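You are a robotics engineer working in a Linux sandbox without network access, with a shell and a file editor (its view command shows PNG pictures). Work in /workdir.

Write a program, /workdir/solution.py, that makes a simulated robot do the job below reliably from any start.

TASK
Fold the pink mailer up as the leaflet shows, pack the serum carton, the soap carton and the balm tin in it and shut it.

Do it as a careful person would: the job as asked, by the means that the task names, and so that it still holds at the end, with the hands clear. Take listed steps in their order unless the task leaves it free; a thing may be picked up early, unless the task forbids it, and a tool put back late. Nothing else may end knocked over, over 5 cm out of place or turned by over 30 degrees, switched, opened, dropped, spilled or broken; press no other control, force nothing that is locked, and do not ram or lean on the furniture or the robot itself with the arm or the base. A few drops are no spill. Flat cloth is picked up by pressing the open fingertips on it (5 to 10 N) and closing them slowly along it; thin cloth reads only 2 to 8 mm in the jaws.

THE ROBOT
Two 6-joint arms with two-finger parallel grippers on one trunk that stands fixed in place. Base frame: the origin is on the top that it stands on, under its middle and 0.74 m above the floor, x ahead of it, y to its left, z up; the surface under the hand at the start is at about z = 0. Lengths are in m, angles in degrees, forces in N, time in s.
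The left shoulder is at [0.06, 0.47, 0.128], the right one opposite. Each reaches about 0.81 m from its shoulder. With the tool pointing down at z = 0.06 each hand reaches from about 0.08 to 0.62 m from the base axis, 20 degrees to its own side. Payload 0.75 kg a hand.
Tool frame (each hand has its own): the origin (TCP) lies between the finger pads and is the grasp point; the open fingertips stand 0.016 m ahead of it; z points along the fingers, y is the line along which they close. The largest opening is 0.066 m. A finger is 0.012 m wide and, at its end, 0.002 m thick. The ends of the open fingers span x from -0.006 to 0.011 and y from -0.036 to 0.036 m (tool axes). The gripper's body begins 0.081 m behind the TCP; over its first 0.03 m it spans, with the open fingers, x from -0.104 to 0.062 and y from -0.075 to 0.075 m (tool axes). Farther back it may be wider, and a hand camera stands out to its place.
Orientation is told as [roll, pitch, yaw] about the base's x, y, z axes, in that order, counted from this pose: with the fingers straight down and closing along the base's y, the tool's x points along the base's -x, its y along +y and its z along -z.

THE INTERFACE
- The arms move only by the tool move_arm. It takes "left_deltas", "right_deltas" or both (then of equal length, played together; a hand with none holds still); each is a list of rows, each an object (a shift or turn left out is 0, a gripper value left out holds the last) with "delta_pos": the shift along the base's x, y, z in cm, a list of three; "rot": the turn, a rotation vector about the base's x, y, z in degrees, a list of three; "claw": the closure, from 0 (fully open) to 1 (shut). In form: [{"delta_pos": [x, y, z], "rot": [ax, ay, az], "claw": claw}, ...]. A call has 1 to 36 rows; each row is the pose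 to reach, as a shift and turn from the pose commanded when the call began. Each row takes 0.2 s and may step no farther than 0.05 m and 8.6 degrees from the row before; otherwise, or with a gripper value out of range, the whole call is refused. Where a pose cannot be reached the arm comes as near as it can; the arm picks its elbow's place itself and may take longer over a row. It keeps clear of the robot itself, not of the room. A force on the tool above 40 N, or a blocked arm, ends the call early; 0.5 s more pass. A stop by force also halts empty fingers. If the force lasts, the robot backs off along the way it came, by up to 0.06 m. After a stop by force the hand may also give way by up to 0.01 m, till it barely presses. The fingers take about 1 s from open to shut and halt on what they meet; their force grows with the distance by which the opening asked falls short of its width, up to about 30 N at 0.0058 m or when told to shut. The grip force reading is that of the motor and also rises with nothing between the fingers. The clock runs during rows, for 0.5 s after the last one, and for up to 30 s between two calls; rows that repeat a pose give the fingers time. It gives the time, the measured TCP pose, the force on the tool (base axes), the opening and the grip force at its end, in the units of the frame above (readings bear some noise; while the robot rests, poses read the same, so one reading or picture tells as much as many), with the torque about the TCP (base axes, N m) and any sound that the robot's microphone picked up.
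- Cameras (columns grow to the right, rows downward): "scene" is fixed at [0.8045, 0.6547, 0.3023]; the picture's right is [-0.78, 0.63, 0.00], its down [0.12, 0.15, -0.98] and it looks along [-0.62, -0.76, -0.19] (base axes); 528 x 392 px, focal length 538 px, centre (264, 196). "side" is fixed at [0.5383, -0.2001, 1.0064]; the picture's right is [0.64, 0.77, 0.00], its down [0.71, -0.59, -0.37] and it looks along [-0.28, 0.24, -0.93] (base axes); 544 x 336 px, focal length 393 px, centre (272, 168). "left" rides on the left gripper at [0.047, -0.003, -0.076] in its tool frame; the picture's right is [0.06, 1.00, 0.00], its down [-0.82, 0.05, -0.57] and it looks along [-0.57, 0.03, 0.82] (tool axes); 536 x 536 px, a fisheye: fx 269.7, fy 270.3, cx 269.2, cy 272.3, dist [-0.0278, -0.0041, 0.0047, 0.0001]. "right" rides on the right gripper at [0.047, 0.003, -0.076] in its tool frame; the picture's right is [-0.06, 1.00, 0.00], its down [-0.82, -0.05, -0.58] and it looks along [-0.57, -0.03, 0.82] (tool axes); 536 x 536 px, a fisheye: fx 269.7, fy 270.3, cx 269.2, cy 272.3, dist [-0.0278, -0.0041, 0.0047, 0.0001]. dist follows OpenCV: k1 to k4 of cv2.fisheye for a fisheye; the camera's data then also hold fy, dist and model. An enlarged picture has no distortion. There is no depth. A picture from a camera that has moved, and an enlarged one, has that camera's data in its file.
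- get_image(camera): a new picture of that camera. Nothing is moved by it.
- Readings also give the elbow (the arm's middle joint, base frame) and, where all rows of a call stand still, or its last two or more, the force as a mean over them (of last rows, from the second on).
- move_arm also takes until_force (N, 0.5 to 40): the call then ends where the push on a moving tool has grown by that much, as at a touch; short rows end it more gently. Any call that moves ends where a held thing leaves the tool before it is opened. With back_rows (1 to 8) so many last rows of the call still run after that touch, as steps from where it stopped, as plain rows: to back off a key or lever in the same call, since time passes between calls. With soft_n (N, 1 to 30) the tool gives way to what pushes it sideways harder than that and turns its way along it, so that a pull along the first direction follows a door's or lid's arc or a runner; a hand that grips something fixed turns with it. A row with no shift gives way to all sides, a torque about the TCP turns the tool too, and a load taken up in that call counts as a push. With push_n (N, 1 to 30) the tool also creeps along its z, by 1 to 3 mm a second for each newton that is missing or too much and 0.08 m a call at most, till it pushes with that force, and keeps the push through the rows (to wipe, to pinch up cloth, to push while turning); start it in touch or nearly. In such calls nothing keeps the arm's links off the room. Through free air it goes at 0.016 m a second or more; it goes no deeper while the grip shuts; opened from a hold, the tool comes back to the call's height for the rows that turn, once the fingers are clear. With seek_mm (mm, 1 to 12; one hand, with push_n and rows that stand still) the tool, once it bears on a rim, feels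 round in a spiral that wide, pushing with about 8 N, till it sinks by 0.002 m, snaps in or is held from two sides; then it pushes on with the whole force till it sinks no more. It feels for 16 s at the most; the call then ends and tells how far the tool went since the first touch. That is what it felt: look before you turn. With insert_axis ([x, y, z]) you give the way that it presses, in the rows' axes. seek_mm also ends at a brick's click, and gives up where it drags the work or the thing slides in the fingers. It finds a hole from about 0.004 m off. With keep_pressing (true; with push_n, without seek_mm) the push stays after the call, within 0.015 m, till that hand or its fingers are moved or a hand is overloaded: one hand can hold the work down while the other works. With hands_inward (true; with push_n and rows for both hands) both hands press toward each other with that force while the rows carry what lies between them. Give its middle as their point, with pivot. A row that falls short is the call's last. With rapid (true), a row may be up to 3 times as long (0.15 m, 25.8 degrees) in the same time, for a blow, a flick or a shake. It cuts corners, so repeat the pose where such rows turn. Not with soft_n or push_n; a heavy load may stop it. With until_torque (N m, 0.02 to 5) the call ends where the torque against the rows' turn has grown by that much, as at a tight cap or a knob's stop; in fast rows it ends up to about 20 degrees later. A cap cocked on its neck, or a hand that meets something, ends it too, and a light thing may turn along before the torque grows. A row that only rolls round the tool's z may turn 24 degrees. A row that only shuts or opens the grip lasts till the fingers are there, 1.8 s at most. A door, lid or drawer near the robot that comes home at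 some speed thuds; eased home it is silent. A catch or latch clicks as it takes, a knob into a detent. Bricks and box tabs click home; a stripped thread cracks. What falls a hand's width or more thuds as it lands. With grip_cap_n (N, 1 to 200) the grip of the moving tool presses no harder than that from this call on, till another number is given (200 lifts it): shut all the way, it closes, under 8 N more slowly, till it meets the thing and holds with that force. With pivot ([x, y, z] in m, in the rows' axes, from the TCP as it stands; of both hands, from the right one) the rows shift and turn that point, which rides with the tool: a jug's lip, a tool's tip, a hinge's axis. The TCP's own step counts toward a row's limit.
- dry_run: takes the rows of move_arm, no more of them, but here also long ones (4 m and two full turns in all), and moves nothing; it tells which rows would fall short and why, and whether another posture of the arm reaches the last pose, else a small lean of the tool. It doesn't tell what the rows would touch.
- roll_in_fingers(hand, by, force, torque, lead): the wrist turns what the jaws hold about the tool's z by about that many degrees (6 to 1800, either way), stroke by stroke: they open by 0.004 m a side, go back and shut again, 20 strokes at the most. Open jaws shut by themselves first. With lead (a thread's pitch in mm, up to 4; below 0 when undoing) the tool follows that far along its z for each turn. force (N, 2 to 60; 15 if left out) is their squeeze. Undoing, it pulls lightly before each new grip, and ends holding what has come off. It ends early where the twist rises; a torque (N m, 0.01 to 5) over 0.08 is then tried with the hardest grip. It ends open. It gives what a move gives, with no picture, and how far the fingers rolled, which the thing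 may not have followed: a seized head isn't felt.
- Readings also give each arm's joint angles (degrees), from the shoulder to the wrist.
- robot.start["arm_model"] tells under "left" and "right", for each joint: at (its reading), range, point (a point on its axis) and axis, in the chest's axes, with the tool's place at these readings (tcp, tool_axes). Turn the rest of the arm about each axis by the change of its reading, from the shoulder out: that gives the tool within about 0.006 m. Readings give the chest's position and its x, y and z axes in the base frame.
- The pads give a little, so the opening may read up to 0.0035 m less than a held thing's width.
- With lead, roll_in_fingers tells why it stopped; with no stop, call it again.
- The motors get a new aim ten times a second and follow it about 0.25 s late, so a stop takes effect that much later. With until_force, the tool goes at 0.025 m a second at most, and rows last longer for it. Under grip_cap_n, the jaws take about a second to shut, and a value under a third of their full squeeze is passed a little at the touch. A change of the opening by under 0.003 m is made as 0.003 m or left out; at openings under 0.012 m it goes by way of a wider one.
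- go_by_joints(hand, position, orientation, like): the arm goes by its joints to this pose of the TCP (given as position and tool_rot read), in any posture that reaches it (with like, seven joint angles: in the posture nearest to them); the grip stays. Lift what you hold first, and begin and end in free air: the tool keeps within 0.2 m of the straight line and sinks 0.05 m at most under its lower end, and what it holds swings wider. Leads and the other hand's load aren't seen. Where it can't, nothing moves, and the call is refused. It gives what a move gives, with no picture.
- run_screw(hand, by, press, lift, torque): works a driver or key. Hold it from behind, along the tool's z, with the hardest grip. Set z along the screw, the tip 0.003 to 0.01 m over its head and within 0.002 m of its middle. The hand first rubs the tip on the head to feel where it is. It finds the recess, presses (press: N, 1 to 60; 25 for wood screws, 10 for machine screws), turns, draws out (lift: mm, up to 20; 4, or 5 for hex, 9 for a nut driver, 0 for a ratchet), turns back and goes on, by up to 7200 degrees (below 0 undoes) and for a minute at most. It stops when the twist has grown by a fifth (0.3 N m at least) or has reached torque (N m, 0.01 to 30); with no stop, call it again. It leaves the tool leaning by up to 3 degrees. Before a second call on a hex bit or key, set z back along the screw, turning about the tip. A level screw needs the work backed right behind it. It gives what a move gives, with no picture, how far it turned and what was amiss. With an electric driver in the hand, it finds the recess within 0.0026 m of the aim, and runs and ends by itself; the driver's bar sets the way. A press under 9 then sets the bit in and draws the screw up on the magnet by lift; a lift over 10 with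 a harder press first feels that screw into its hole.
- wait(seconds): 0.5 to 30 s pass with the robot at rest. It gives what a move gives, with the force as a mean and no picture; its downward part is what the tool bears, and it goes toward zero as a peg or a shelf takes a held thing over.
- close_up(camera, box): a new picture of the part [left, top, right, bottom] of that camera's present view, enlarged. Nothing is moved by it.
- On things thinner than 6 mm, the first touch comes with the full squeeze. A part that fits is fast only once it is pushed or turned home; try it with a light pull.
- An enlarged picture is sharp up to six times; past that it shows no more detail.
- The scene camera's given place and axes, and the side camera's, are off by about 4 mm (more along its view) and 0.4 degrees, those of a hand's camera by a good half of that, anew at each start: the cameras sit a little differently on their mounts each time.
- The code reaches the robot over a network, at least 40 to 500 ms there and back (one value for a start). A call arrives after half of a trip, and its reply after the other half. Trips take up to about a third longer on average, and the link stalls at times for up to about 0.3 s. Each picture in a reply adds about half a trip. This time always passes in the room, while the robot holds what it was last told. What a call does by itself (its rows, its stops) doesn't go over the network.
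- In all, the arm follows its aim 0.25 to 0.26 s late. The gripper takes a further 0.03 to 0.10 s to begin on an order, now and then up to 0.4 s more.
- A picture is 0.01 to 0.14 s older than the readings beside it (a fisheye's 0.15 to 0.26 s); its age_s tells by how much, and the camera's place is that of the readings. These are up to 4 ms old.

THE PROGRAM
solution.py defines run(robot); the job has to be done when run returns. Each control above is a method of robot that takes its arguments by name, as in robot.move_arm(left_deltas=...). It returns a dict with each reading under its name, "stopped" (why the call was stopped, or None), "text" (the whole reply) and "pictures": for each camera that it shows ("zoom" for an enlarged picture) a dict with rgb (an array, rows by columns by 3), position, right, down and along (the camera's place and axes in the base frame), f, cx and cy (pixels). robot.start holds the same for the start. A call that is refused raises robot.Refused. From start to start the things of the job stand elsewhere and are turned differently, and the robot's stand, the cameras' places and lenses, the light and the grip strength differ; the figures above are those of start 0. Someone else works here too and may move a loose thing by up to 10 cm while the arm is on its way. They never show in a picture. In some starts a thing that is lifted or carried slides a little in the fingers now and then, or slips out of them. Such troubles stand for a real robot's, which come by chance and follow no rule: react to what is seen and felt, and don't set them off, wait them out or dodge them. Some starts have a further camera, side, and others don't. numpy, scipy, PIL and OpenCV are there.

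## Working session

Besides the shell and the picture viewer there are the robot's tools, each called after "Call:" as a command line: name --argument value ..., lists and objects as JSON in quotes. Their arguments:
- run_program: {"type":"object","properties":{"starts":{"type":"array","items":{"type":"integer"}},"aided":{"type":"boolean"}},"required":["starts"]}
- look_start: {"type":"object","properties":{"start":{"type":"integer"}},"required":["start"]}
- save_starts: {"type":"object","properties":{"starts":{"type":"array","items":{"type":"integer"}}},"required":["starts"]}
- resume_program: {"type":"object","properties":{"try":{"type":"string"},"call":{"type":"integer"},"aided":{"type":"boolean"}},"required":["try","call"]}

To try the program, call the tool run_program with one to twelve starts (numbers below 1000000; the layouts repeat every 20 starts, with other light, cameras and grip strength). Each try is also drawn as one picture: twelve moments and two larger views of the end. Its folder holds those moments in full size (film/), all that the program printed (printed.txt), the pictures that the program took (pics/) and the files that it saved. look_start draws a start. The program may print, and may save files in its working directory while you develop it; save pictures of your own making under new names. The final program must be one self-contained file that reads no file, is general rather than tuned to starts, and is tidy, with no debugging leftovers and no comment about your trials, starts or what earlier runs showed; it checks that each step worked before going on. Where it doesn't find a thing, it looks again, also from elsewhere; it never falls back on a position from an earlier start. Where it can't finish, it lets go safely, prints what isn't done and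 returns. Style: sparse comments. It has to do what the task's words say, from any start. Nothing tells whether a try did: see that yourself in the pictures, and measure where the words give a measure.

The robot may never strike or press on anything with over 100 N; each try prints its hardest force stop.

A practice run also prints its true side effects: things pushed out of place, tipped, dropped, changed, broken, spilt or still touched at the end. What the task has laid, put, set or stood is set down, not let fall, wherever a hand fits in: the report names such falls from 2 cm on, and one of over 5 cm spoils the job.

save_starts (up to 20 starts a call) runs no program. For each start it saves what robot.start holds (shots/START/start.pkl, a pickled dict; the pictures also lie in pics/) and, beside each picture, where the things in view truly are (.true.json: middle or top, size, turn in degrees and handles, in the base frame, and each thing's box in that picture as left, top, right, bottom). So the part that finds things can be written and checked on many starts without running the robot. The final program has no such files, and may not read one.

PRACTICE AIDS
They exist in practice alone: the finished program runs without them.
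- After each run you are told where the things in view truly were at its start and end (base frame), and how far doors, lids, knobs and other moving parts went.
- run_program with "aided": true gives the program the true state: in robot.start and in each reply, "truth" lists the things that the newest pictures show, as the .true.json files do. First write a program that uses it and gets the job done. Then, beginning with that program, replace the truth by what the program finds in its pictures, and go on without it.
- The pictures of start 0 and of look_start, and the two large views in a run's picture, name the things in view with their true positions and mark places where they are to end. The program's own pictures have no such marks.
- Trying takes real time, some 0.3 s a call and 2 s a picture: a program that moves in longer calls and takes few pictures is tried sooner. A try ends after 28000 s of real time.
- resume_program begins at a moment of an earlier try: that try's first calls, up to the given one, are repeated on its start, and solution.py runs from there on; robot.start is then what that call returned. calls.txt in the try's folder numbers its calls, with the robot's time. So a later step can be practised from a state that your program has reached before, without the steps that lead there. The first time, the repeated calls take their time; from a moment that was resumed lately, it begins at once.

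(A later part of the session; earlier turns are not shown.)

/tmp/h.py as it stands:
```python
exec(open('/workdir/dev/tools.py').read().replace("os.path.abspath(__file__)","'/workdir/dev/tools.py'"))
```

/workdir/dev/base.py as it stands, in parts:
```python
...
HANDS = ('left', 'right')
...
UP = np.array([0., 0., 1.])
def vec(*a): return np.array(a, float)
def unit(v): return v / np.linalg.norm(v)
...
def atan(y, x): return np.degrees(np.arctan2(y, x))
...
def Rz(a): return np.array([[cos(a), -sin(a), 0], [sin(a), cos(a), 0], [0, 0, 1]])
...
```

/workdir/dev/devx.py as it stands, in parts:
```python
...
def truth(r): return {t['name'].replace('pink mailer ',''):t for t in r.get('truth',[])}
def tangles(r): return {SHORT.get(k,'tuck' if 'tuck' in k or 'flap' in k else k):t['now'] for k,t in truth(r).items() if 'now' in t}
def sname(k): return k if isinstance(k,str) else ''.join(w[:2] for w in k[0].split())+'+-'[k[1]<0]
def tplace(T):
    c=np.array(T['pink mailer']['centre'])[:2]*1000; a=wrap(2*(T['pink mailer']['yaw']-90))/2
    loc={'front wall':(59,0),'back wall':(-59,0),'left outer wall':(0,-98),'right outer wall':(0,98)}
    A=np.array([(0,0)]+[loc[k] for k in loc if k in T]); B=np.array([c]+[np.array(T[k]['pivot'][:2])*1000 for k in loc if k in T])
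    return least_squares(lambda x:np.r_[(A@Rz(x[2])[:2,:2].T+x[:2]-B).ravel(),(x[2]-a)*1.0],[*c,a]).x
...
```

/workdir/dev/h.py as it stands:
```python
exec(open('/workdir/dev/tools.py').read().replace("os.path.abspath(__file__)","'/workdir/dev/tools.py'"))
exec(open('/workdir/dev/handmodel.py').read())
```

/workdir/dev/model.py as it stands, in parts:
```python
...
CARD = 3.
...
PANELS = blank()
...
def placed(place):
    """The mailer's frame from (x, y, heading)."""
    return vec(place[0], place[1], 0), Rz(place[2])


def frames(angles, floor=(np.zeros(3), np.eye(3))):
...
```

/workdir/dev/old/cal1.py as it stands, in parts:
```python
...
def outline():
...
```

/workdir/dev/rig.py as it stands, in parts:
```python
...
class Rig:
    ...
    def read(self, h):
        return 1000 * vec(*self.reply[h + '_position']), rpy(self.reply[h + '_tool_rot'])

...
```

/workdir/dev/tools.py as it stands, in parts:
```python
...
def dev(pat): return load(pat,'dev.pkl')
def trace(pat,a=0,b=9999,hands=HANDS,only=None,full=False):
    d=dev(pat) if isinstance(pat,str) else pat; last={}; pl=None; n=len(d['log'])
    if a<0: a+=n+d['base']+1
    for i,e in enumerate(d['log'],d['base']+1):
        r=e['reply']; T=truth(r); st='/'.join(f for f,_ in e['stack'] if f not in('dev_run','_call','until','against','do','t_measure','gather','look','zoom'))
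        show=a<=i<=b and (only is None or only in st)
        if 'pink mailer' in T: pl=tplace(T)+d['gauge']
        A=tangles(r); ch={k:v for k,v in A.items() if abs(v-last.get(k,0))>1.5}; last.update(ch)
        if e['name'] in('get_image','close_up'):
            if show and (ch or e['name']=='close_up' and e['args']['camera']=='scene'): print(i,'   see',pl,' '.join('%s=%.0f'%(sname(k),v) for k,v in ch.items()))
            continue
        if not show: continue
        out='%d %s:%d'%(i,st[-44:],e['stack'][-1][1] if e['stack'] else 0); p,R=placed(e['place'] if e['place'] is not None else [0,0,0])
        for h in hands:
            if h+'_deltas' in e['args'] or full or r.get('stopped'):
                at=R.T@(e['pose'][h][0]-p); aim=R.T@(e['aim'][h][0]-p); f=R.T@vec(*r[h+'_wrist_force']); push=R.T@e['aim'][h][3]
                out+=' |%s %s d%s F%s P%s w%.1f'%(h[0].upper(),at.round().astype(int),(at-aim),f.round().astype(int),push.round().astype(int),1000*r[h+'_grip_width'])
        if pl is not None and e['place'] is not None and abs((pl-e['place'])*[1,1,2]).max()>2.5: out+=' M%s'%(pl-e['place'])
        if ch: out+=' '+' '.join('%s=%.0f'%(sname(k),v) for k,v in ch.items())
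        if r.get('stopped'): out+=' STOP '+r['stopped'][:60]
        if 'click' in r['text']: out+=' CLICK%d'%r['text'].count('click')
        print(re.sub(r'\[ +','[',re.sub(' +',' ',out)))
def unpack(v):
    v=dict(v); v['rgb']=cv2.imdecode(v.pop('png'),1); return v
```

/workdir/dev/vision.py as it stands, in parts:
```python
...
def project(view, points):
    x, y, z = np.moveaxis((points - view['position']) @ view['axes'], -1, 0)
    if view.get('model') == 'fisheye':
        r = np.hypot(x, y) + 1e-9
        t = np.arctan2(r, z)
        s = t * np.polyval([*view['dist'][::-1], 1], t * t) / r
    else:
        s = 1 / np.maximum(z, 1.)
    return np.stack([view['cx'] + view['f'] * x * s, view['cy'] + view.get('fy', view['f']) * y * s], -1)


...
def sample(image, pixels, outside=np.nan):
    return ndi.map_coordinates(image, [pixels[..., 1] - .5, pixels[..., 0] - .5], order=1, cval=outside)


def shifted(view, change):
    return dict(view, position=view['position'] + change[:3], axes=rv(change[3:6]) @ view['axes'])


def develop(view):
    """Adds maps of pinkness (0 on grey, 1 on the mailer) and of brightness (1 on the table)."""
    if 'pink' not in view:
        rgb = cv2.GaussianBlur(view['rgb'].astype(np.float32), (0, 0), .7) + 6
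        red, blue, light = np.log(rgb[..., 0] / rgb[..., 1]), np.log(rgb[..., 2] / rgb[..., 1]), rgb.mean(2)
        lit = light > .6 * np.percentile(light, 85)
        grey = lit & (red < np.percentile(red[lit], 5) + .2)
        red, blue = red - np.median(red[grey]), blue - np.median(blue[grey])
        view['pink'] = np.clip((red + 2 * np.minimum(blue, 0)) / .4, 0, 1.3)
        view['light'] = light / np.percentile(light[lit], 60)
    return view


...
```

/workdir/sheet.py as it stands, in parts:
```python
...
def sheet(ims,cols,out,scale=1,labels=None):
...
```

View /workdir/v/a.png

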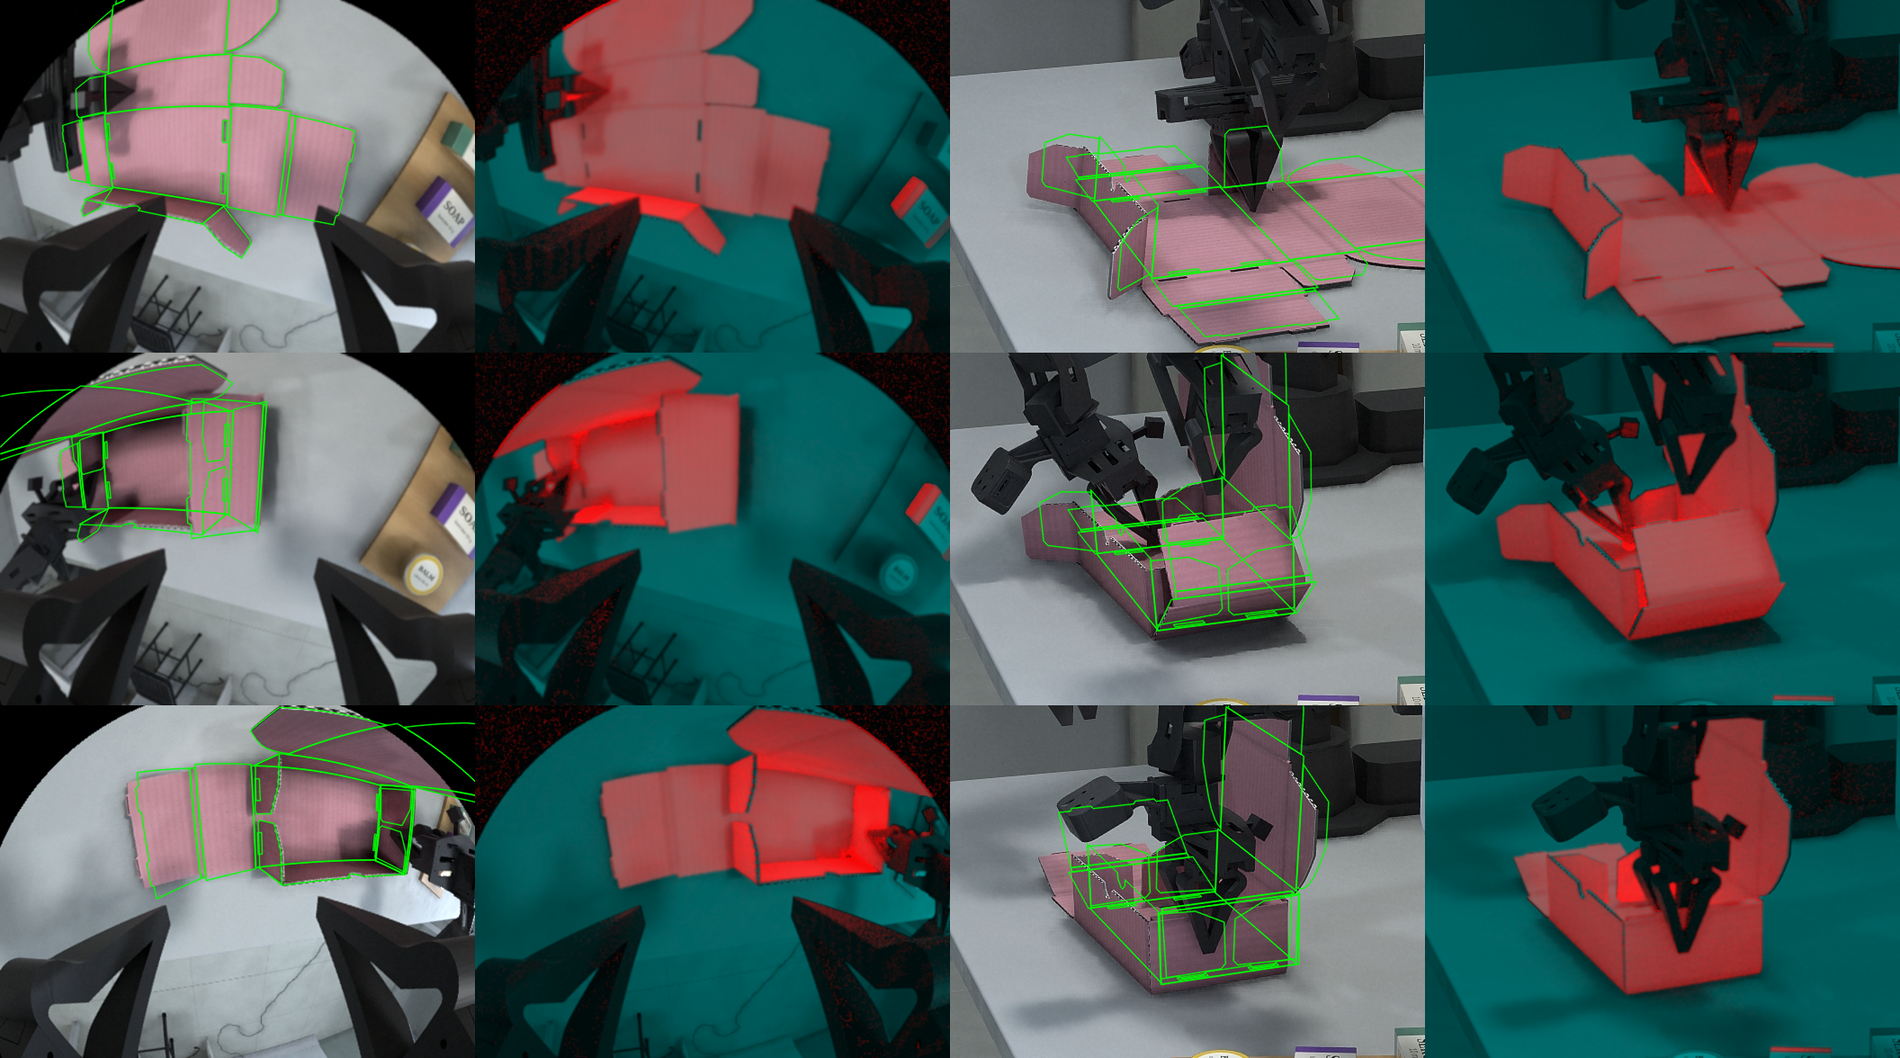

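```bash
cd /workdir/dev; cat > track.py <<'E'


NAMES = list(PANELS)
HINGES = {name: (vec(*point, CARD / 2), vec(*axis, 0)) for name, (parent, point, axis, _) in PANELS.items() if parent}


def panel_map():
    labels = np.full((1280, 1280), -1, np.int16)
    for k, (*_, outline) in enumerate(PANELS.values()):
        cv2.fillPoly(labels, [np.round(((outline[:, ::-1] + 320) * 2 - .5) * 16).astype(np.int32)], k, shift=4)
    return labels


LABELS = panel_map()


def panel_at(points):
    i = np.clip((points + 320) * 2, 0, 1279).astype(int)
    return LABELS[i[..., 0], i[..., 1]]


def edge_points():
    """Points along the panels' outlines: panel, panel across the crease (or -1), place and outward normal."""
    rows = []
    for k, (*_, outline) in enumerate(PANELS.values()):
        for a, b in zip(outline, np.roll(outline, -1, 0)):
            count, out = round(np.linalg.norm(b - a) / 6), unit(b - a)[::-1] * [1, -1]
            for t in (np.arange(count) + .5) / max(count, 1):
                p = a + t * (b - a)
                n = -out if panel_at(p + 1.2 * out) == k else out
                rows.append((k, panel_at(p + .8 * n), *p, 0, *n, 0))
    rows = vec(*rows)
    return rows[:, 0].astype(int), rows[:, 1].astype(int), rows[:, 2:5], rows[:, 5:]


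EDGE_PANEL, EDGE_NEXT, EDGE_AT, EDGE_OUT = edge_points()


def carried(*names):
    """Which panels swing with these creases."""
    moved = set(names)
    for name, (parent, *_) in PANELS.items():
        if parent in moved:
            moved.add(name)
    return np.array([name in moved for name in NAMES])


class Shape:
    """The mailer at a place, with its creases at given angles."""

    def __init__(self, place, angles):
        self.place, self.angles = place, angles
        self.frames = frames(angles, placed(place))
        self.P, self.R = (np.array([self.frames[name][i] for name in NAMES]) for i in (0, 1))

    def nearest(self, eye, points):
        """How far along each sight line the first panel lies, with the given point at 1."""
        start, way = np.einsum('kji,kj->ki', self.R, eye - self.P)[:, None], (points - eye) @ self.R
        t = (CARD / 2 - start[..., 2]) / (way[..., 2] + 1e-9)
        hit = panel_at(start[..., :2] + t[..., None] * way[..., :2]) == np.arange(len(NAMES))[:, None]
        return np.where(hit & (t > 0), t, np.inf).min(0)

    def edges(self, view, panels):
        """Those edges of the panels that the view should show."""
        eye, pick = view['position'], panels[EDGE_PANEL]
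        k, beyond = EDGE_PANEL[pick], EDGE_NEXT[pick]
        R, face = self.R[k], self.R[k, :, 2]
        out = np.einsum('nij,nj->ni', R, EDGE_OUT[pick])
        points = self.P[k] + np.einsum('nij,nj->ni', R, EDGE_AT[pick] + CARD / 2 * UP)
        sight = (points - eye) / np.linalg.norm(points - eye, axis=1, keepdims=True)
        facing = -(face * sight).sum(1)
        bend = np.where(beyond < 0, 0, atan(-(self.R[beyond, :, 2] * out).sum(1), (self.R[beyond, :, 2] * face).sum(1)))
        points += np.sign(facing)[:, None] * CARD / 2 * (face - out * np.clip(bend / 90, -1, 1)[:, None])
        along = np.cross(face, out)
        aside = np.cross(along, sight)
        aside *= np.sign((aside * out).sum(1, keepdims=True)) / np.linalg.norm(aside, axis=1, keepdims=True)
        at = project(view, points)
        normal = (project(view, points + along) - at)[:, ::-1] * [1, -1]
        normal *= np.sign(((project(view, points + aside) - at) * normal).sum(1, keepdims=True))
        normal /= np.linalg.norm(normal, axis=1, keepdims=True) + 1e-9
        seen = ((self.nearest(eye, points - 2 * aside) > 1 - 2 / np.linalg.norm(points - eye, axis=1)) & (abs(facing) > .08)
                & ((beyond < 0) | (abs(bend) > 30)) & (sample(view['light'], at - 3 * normal, 0) > .2))
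        rim = np.isinf(self.nearest(eye, points + 5 * aside))
        return dict(panel=k[seen], points=points[seen], aside=aside[seen], at=at[seen], normal=normal[seen], rim=rim[seen])


def edge_strength(view, edges, reach):
    """Along each edge's normal, how much the picture looks like that edge; NaN where something dark hides it."""
    steps = np.arange(-reach - 2.5, reach + 2.51, .5)
    line = edges['at'][:, None] + edges['normal'][:, None] * steps[:, None]
    pink, light = sample(view['pink'], line).clip(0, 1), sample(view['light'], line)
    inside, outside = np.s_[:, 2:-8], np.s_[:, 8:-2]
    drop, shade = pink[inside] - pink[outside], abs(np.log(light[inside] / light[outside]))
    strength = np.where(edges['rim'][:, None], 1.6 * drop, np.maximum(2.2 * drop, 3 * shade + abs(drop)) * (pink[inside] > .5))
    dark = (light < .33) & (pink < .8) | (light < .16)
    return steps[5:-5], np.where(dark[:, :-10] | dark[:, 10:] & (light[:, 10:] < .28), np.nan, strength)


def agreement(shape, views, panels):
    total = 0.
    for view in views:
        edges = shape.edges(view, panels)
        strength = edge_strength(view, edges, 1.5)[1]
        clear = ~np.isnan(strength).any(1)
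        total += (strength[clear].max(1, initial=0).clip(0, 1) - np.where(edges['rim'], .5, .4)[clear]).sum()
    return total


def search_place(shape, views, panels, reach, turn, step):
    """The place nearby at which the most of the outline has pink inside it and none outside."""
    shifts = np.stack(np.meshgrid(*[np.arange(-reach, reach + 1, step)] * 2, [0]), -1).reshape(-1, 1, 3)
    turns, centre = np.arange(-turn, turn + .1, step / 2), placed(shape.place)[0]
    score = np.zeros((len(turns), len(shifts)))
    for view in views:
        edges = shape.edges(dict(view, light=np.ones_like(view['light'])), panels)
        votes = np.where(view['light'] < .3, 0, view['pink'].clip(.2, .7) * 4 - 1.8)
        for sign in (1, -1):
            points = (edges['points'] - sign * step * edges['aside'])[edges['rim']][::1 + step // 4] - centre
            for i, a in enumerate(turns):
                score[i] += sign * sample(votes, project(view, centre + shifts + points @ Rz(a).T), 0).sum(1)
    i, j = np.unravel_index(score.argmax(), score.shape)
    return shape.place + [*shifts[j, 0, :2], turns[i]]


def refine(shape, views, panels, doubts, reach=(9, 6, 4, 3, 2)):
    """Draws the model's edges onto those in the views, whose cameras may be a little off; also tells how well they fit."""
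    names, first = list(doubts), shape
    prior = np.r_[30, 30, 15, list(doubts.values()), np.concatenate([view['doubt'] for view in views])]
    x, n = np.zeros(len(prior)), 3 + len(names)
    for wide in reach:
        rows, gaps, noise, found = [], [], [], []
        for i, view in enumerate(views):
            view = shifted(view, x[n + 6 * i:])
            edges = shape.edges(view, panels)
            steps, strength = edge_strength(view, edges, wide)
            clear = ~np.isnan(strength[:, len(steps) // 2])
            strength = np.nan_to_num(strength)
            best = (strength.clip(0, 1.2) + .3 * strength - .25 * (steps / wide) ** 2).argmax(1)
            good = strength[np.arange(len(best)), best] > .4
            found.append((good & (abs(steps[best]) < 1.6))[clear & edges['rim']])
            points, panel = edges['points'][good], edges['panel'][good]
            pull = np.stack([((project(view, points + e) - edges['at'][good]) * edges['normal'][good]).sum(1) for e in np.eye(3)], 1)
            J = np.zeros((len(points), len(x)))
            J[:, :2], J[:, 2] = pull[:, :2], np.radians(np.cross(points - shape.P[0], pull)[:, 2])
            for j, name in enumerate(names, 3):
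                (p, R), (hinge, axis) = shape.frames[name], HINGES[name]
                J[:, j] = np.radians(np.cross(points - p - R @ hinge, pull) @ R @ axis) * carried(name)[panel]
            J[:, n + 6 * i:n + 6 * i + 6] = -np.c_[pull, np.radians(np.cross(points - view['position'], pull))]
            rows.append(J)
            gaps.append(steps[best][good])
            noise.append(np.where(edges['rim'], 2, 5)[good])
        J, gaps, noise, change = np.concatenate(rows), np.concatenate(gaps), np.concatenate(noise), 0 * x
        for scale in (wide, wide / 2, wide / 3, wide / 3):
            weighted = J.T / noise ** 2 / (1 + ((gaps - J @ change) / scale) ** 2)
            spread = np.linalg.inv(weighted @ J + np.diag(prior ** -2))
            change = spread @ (weighted @ gaps - x / prior ** 2)
        x += change
        shape = Shape(first.place + x[:3], {**first.angles, **{name: first.angles.get(name, 0) + a for name, a in zip(names, x[3:])}})
    shape.cameras, shape.spread = x[n:].reshape(-1, 6), np.sqrt(np.diag(spread))[:n]
    shape.found, shape.rims = [int(f.sum()) for f in found], [len(f) for f in found]
    return shape
E
python3 - <<'E'
v=open('vision.py').read()
v=v.replace("view['pink'] = np.clip((red + 2 * np.minimum(blue, 0)) / .4, 0, 1.3)","view['pink'] = np.clip((red + 2 * np.minimum(blue, 0) + 3 * np.minimum(red - blue, 0)) / .4, 0, 1.3)")
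open('vision.py','w').write(v)
E
sed -i 's/vision.py calib.py/vision.py track.py calib.py/' LIB
cat > ev.py <<'E'
exec(open('/workdir/dev/h.py').read())
HAND_DOUBT,FIXED_DOUBT=vec(.7,.7,.7,.15,.15,.15),vec(1,1,1,.12,.12,.12)
ALL=np.ones(len(NAMES),bool)
def truth_of(d,i):
    L=d['looks'][i]; A=tangles({'truth':L['truth'].values()})
    fresh={}
    for e in d['log'][L['call']-d['base']-len(L['views']):L['call']-d['base']]: fresh.update(truth(e['reply']))
    F=tangles({'truth':fresh.values()})
    return tplace(fresh if 'pink mailer' in fresh else L['truth'])+L['gauge'],A,F
def views_of(L,cams=None,use=('scene',)):
    out=[]
    for v in L['views']:
        if v['name'] in HANDS: out.append(dict(develop(unpack(v)),doubt=HAND_DOUBT))
        elif v['name'] in use:
            v=develop(unpack(v)); out.append(dict(shifted(v,cams[v['name']]),doubt=FIXED_DOUBT) if cams else dict(v,doubt=vec(5,5,5,.5,.5,.5)))
    return out
def cams_of(d,use):
    L=d['looks'][0]; V=views_of(L,None,use); s=refine(Shape(L['place'],{}),V,ALL,{},(30,22,15,9,6,4,3,2))
    return {v['name']:c for v,c in zip(V,s.cameras)},s
def show(shape,views,scale=1,gain=1.2):
    ims=[]
    for v,c in zip(views,shape.cameras):
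        v=shifted(v,c); e=shape.edges(v,ALL); im=cv2.resize(np.clip(v['rgb']*gain,0,255).astype(np.uint8),None,fx=scale,fy=scale,interpolation=cv2.INTER_CUBIC)
        for p,r in zip(e['at'],e['rim']): cv2.circle(im,tuple(np.round((p*scale-.5)*16).astype(int).tolist()),16,(0,255,0) if r else (0,120,255),-1,cv2.LINE_AA,4)
        ims.append(im[:int(392*scale),:int(528*scale)])
    return ims
E
cat > /tmp/a.py <<'E'
exec(open('/workdir/dev/ev.py').read())
print(len(EDGE_AT))
d=dev('065_start26'); cams,s=cams_of(d,('scene',)); print(cams,s.place,s.found,s.rims,truth_of(d,0)[0])
ims=[]
for i,L in enumerate(d['looks']):
    if L['tag']!='mailer': continue
    pl,A,F=truth_of(d,i); V=views_of(L,cams); t=time.time()
    s=refine(Shape(pl,A),V,ALL,{n:8. for n in HINGES})
    print(i,L['step'],L['hand'][0],s.place-pl,s.found,s.rims,' '.join('%s=%.0f%+.0f(%.0f)'%(sname(n),F[n],s.angles[n]-F[n],s.spread[3+list(HINGES).index(n)]) for n in F if n in HINGES and (abs(s.angles[n]-F[n])>3 or n in L['names'])),'%.1fs'%(time.time()-t))
    if i in (9,13,15,18,37,42): ims+=show(s,V)
sheet(ims,4,'/workdir/v/a.png',.9)
E
python3 /tmp/a.py
```

```text
985
{'right': array([-0.1,  0. , -0.1, -0.1,  0. ,  0.2]), 'scene': array([ 6.4, -1.2,  0.5, -0.2,  0.1, -0.7])} [287.2 -97.2 -10.9] [199, 207] [201, 223] [288.2 -97.9 -11.3]
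0 calibrate r [-0.9  0.9  0.4] [199, 210] [202, 223]  0.0s
1 square r [-1.3  1.1  0.5] [177, 230] [178, 233]  0.0s
2 lift_front r [-1.4  1.2  0.4] [143, 204] [148, 206]  0.0s
3 lift_front r [-1.1  1.3  0.5] [169, 193] [174, 195] front=22+1(1) 0.0s
4 fold_front r [-1.1  1.2  0.4] [191, 197] [199, 200] front=96-0(0) 0.1s
5 lift_back_ear_right r [-1.1  1.1  0.5] [214, 187] [216, 207]  0.0s
6 lift_back_ear_right r [-1.   0.7  0.5] [224, 198] [226, 221] baea-=25-1(1) 0.0s
7 fold_back_ear_right r [-0.9  0.8  0.5] [223, 200] [225, 221] baea-=94-0(1) 0.1s
8 lift_back_ear_left l [-0.8  0.2  0.6] [194, 220] [201, 228] baea-=94-3(4) 0.1s
9 lift_back_ear_left l [-0.7  0.6  0.6] [190, 220] [197, 227] baea+=2-0(1) 0.1s
10 lift_back_ear_left l [-1.   0.5  0.6] [191, 211] [197, 221] baea+=25-1(1) 0.1s
11 fold_back_ear_left l [-0.8  0.1  0.6] [190, 220] [198, 239] baea+=94-1(2) 0.1s
12 fold_front_ear_left l [-0.2  0.2  0.7] [187, 211] [189, 225]  0.1s
13 fold_front_ear_left l [-1.1 -0.4  0.7] [180, 203] [189, 221] front=84+0(0) frea+=95+0(2) 0.1s
14 lift_side_left l [-1.3 -1.1  0.6] [182, 160] [189, 182] in+=28-2(6) 0.1s
15 crease_side_left l [-2.  -0.   0.9] [155, 132] [165, 152] in+=30+5(4) to+=56-5(4) 0.1s
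16 close_side_left r [-1.1  0.9  0.5] [213, 158] [216, 173]  0.1s
17 close_side_left l [-0.4 -0.3  0.1] [132, 115] [134, 144] back=91+1(1) wi-=0+3(1) in+=30+5(4) to+=55-6(4) 0.1s
18 close_side_left l [-1.6 -1.3  0.8] [120, 102] [142, 152] baea-=86-7(6) wi+=-2+3(1) front=88-4(0) to+=80+4(5) 0.1s
19 close_side_left r [-1.7  0.6  0.7] [194, 160] [197, 174] to+=80-4(5) ou+=90-2(1) baea+=90-12(5) 0.1s
20 fold_front_ear_right r [-1.5  1.   0.6] [176, 146] [185, 156] to+=81-3(5) 0.1s
21 fold_front_ear_right r [-1.9  0.5  0.5] [158, 144] [161, 154] front=89-0(0) frea-=89-0(2) 0.1s
22 lift_side_right r [-1.9  1.   0.8] [161, 144] [167, 164]  0.1s
23 crease_side_right r [-1.8  1.7  0.7] [119, 115] [126, 137] to+=82-3(6) in-=22+0(6) to-=56+0(5) 0.1s
24 close_side_right r [-0.9  1.3  0.6] [114, 119] [119, 132] to-=80+5(4) 0.1s
25 close_side_right r [-0.9  1.2  0.6] [119, 121] [127, 135] to-=80+5(4) 0.1s
26 bring_box l [0.2 0.6 0.3] [141, 126] [145, 140] to+=82+7(4) 0.1s
28 pack_balm l [0.9 0.2 0.6] [25, 122] [102, 148] frea+=90-11(5) ou+=90-5(1) 0.1s
29 pack_balm l [0.3 0.8 0.4] [142, 127] [149, 148] to+=82+7(4) 0.1s
31 pack_soap l [0.4 1.9 0.7] [62, 118] [95, 137] baea+=90-13(1) frea+=90-14(3) 0.1s
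32 pack_soap l [0.3 0.8 0.4] [142, 136] [149, 160] to+=82+8(4) 0.1s
34 pack_serum l [-0.5 -0.4  0.5] [36, 128] [63, 157] in-=99-6(4) to+=82-4(5) 0.1s
35 pack_serum l [0.4 0.9 0.4] [143, 135] [150, 154] to+=82+7(4) 0.1s
36 fold_tuck r [-0.6  1.4  0.7] [139, 131] [145, 181] tuck=55-1(1) to+=82-7(5) 0.1s
37 fold_wing_right r [0.4 1.3 0.3] [134, 133] [140, 169] wi-=93+1(3) to+=82-11(5) 0.1s
38 fold_wing_right l [0.2 1.2 0.2] [149, 141] [156, 162] to+=82+7(4) 0.1s
39 fold_wing_left l [0.1 0.8 0.5] [149, 142] [159, 158] to+=82+7(4) to-=80-3(5) 0.1s
40 fold_wing_left l [-0.1 -1.3  0.7] [144, 124] [159, 143] wi+=93-2(3) to+=82+7(4) to-=80-6(6) 0.1s
41 fold_wing_left r [0.  1.1 0.6] [134, 116] [147, 132] to-=80+3(4) to+=82-3(5) frea+=90-13(4) baea+=90-10(3) 0.1s
42 shut r [-0.9  0.5  0.3] [180, 125] [184, 157] frea-=90-5(2) in-=99+3(4) to+=82-8(5) 0.0s
```

View /workdir/v/a.png

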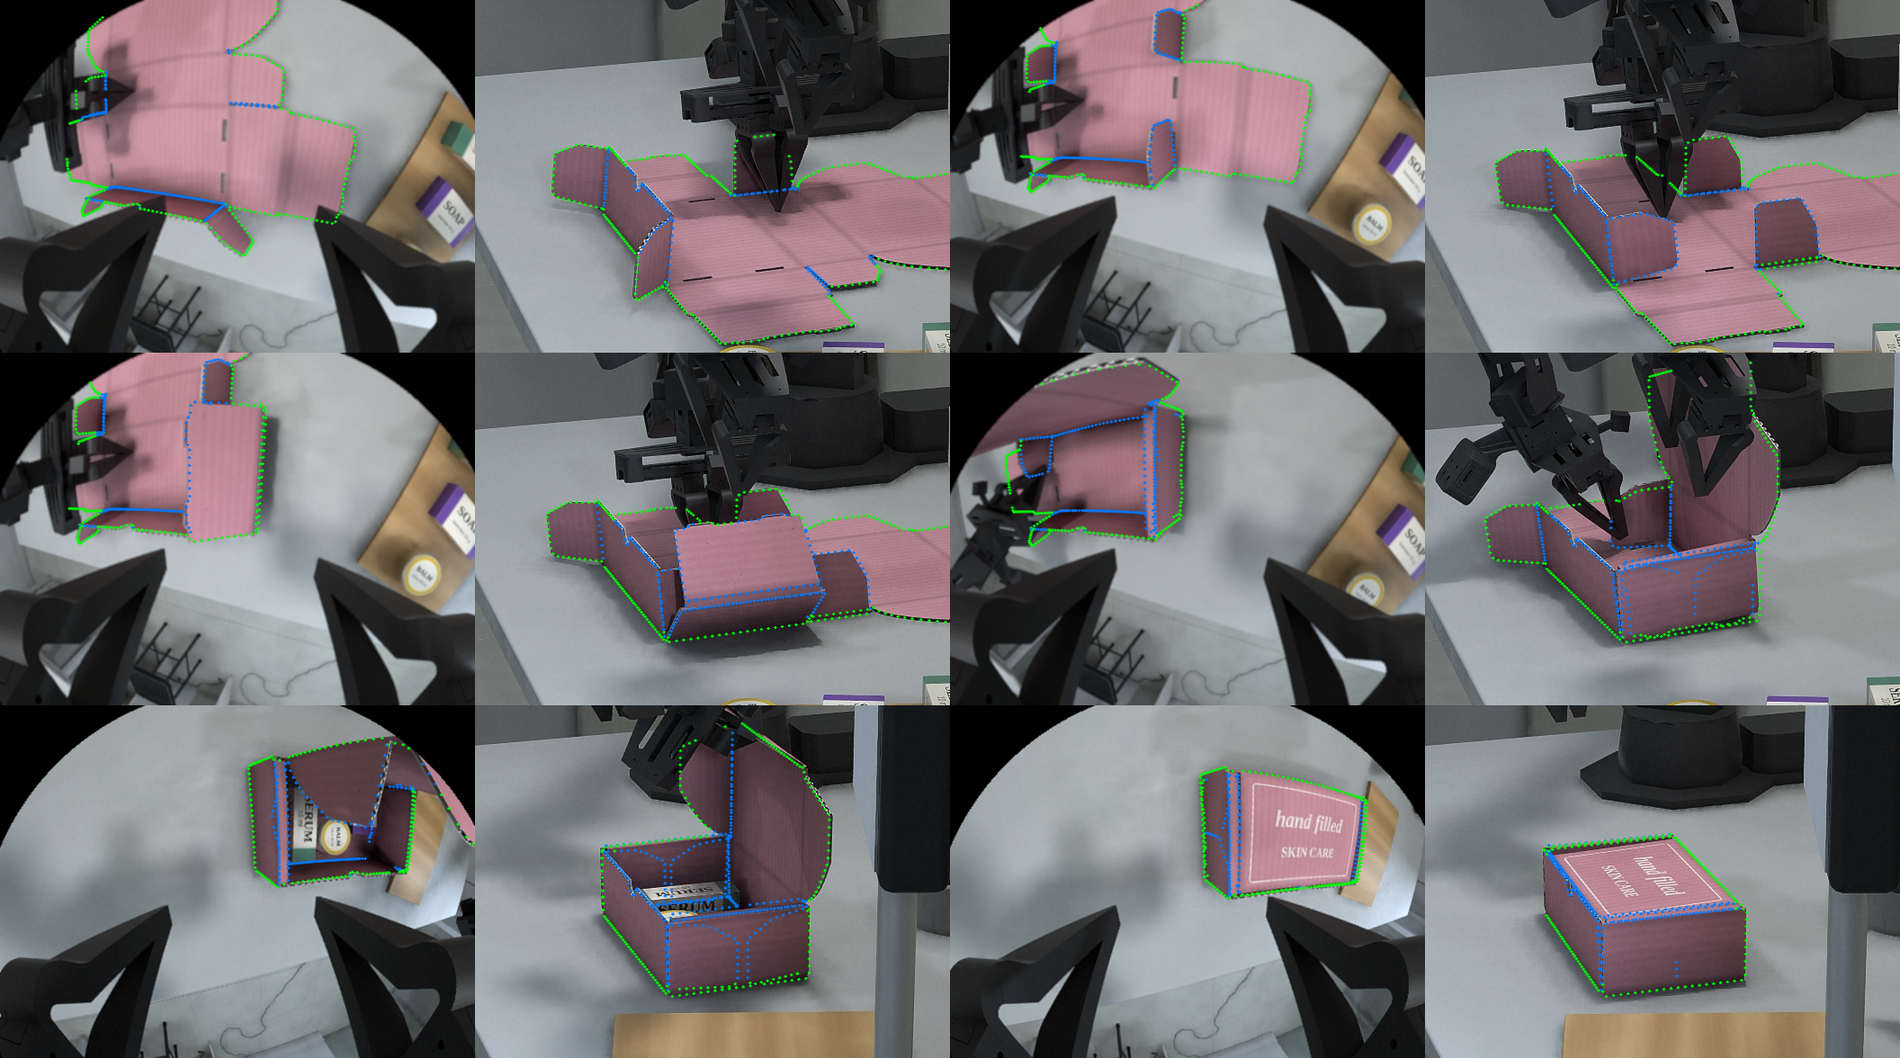

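```bash
cd /workdir; ls; ls dev; wc -l dev/*.py; cat mk
```

```text
__pycache__
dev
mk
ortho.py
pics
runs
sheet.py
shots
solution.py
start0
tr
v
z
LIB
base.py
calib.py
devx.py
ev.py
h.py
handmodel.py
job.py
kin.py
model.py
old
plan.py
rig.py
sim.py
tools.py
track.py
vision.py
   33 dev/base.py
   43 dev/calib.py
   90 dev/devx.py
   26 dev/ev.py
    2 dev/h.py
   26 dev/handmodel.py
  309 dev/job.py
  102 dev/kin.py
   50 dev/model.py
  266 dev/plan.py
  169 dev/rig.py
   78 dev/sim.py
   52 dev/tools.py
  161 dev/track.py
  145 dev/vision.py
 1552 total
#!/bin/bash
# usage: mk 'dev_run args' ['run globs', step]
cd /workdir/dev; cat $(cat LIB) > ../solution.py
if [ -n "$2" ]; then python3 -c "
import base64,glob,pickle,sys
out=[]
for pat in '$2'.split():
    f=sorted(glob.glob('/workdir/runs/'+pat))[-1]; d=pickle.load(open(f+'/dev.pkl','rb')); S=d['marks']['$3']
    if 't' not in S: r=[e['reply'] for e in d['log'][:S['calls']-d['base']] if 'right_position' in e['reply']][-1]; S['t']=r['t']; S['p']=r['right_position']
    for v in S['fixed'].values(): v['rgb']=v['rgb'][...,:0]; v.pop('pink',0); v.pop('light',0)
    out.append(S); print(f,'resume at call',S['calls'],file=sys.stderr)
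print('import base64\nSTATES=pickle.loads(base64.b64decode(%r))'%base64.b64encode(pickle.dumps(out)))" >> ../solution.py; fi
echo "def run(robot): dev_run(robot,$1)" >> ../solution.py; python3 -m py_compile ../solution.py; date
```

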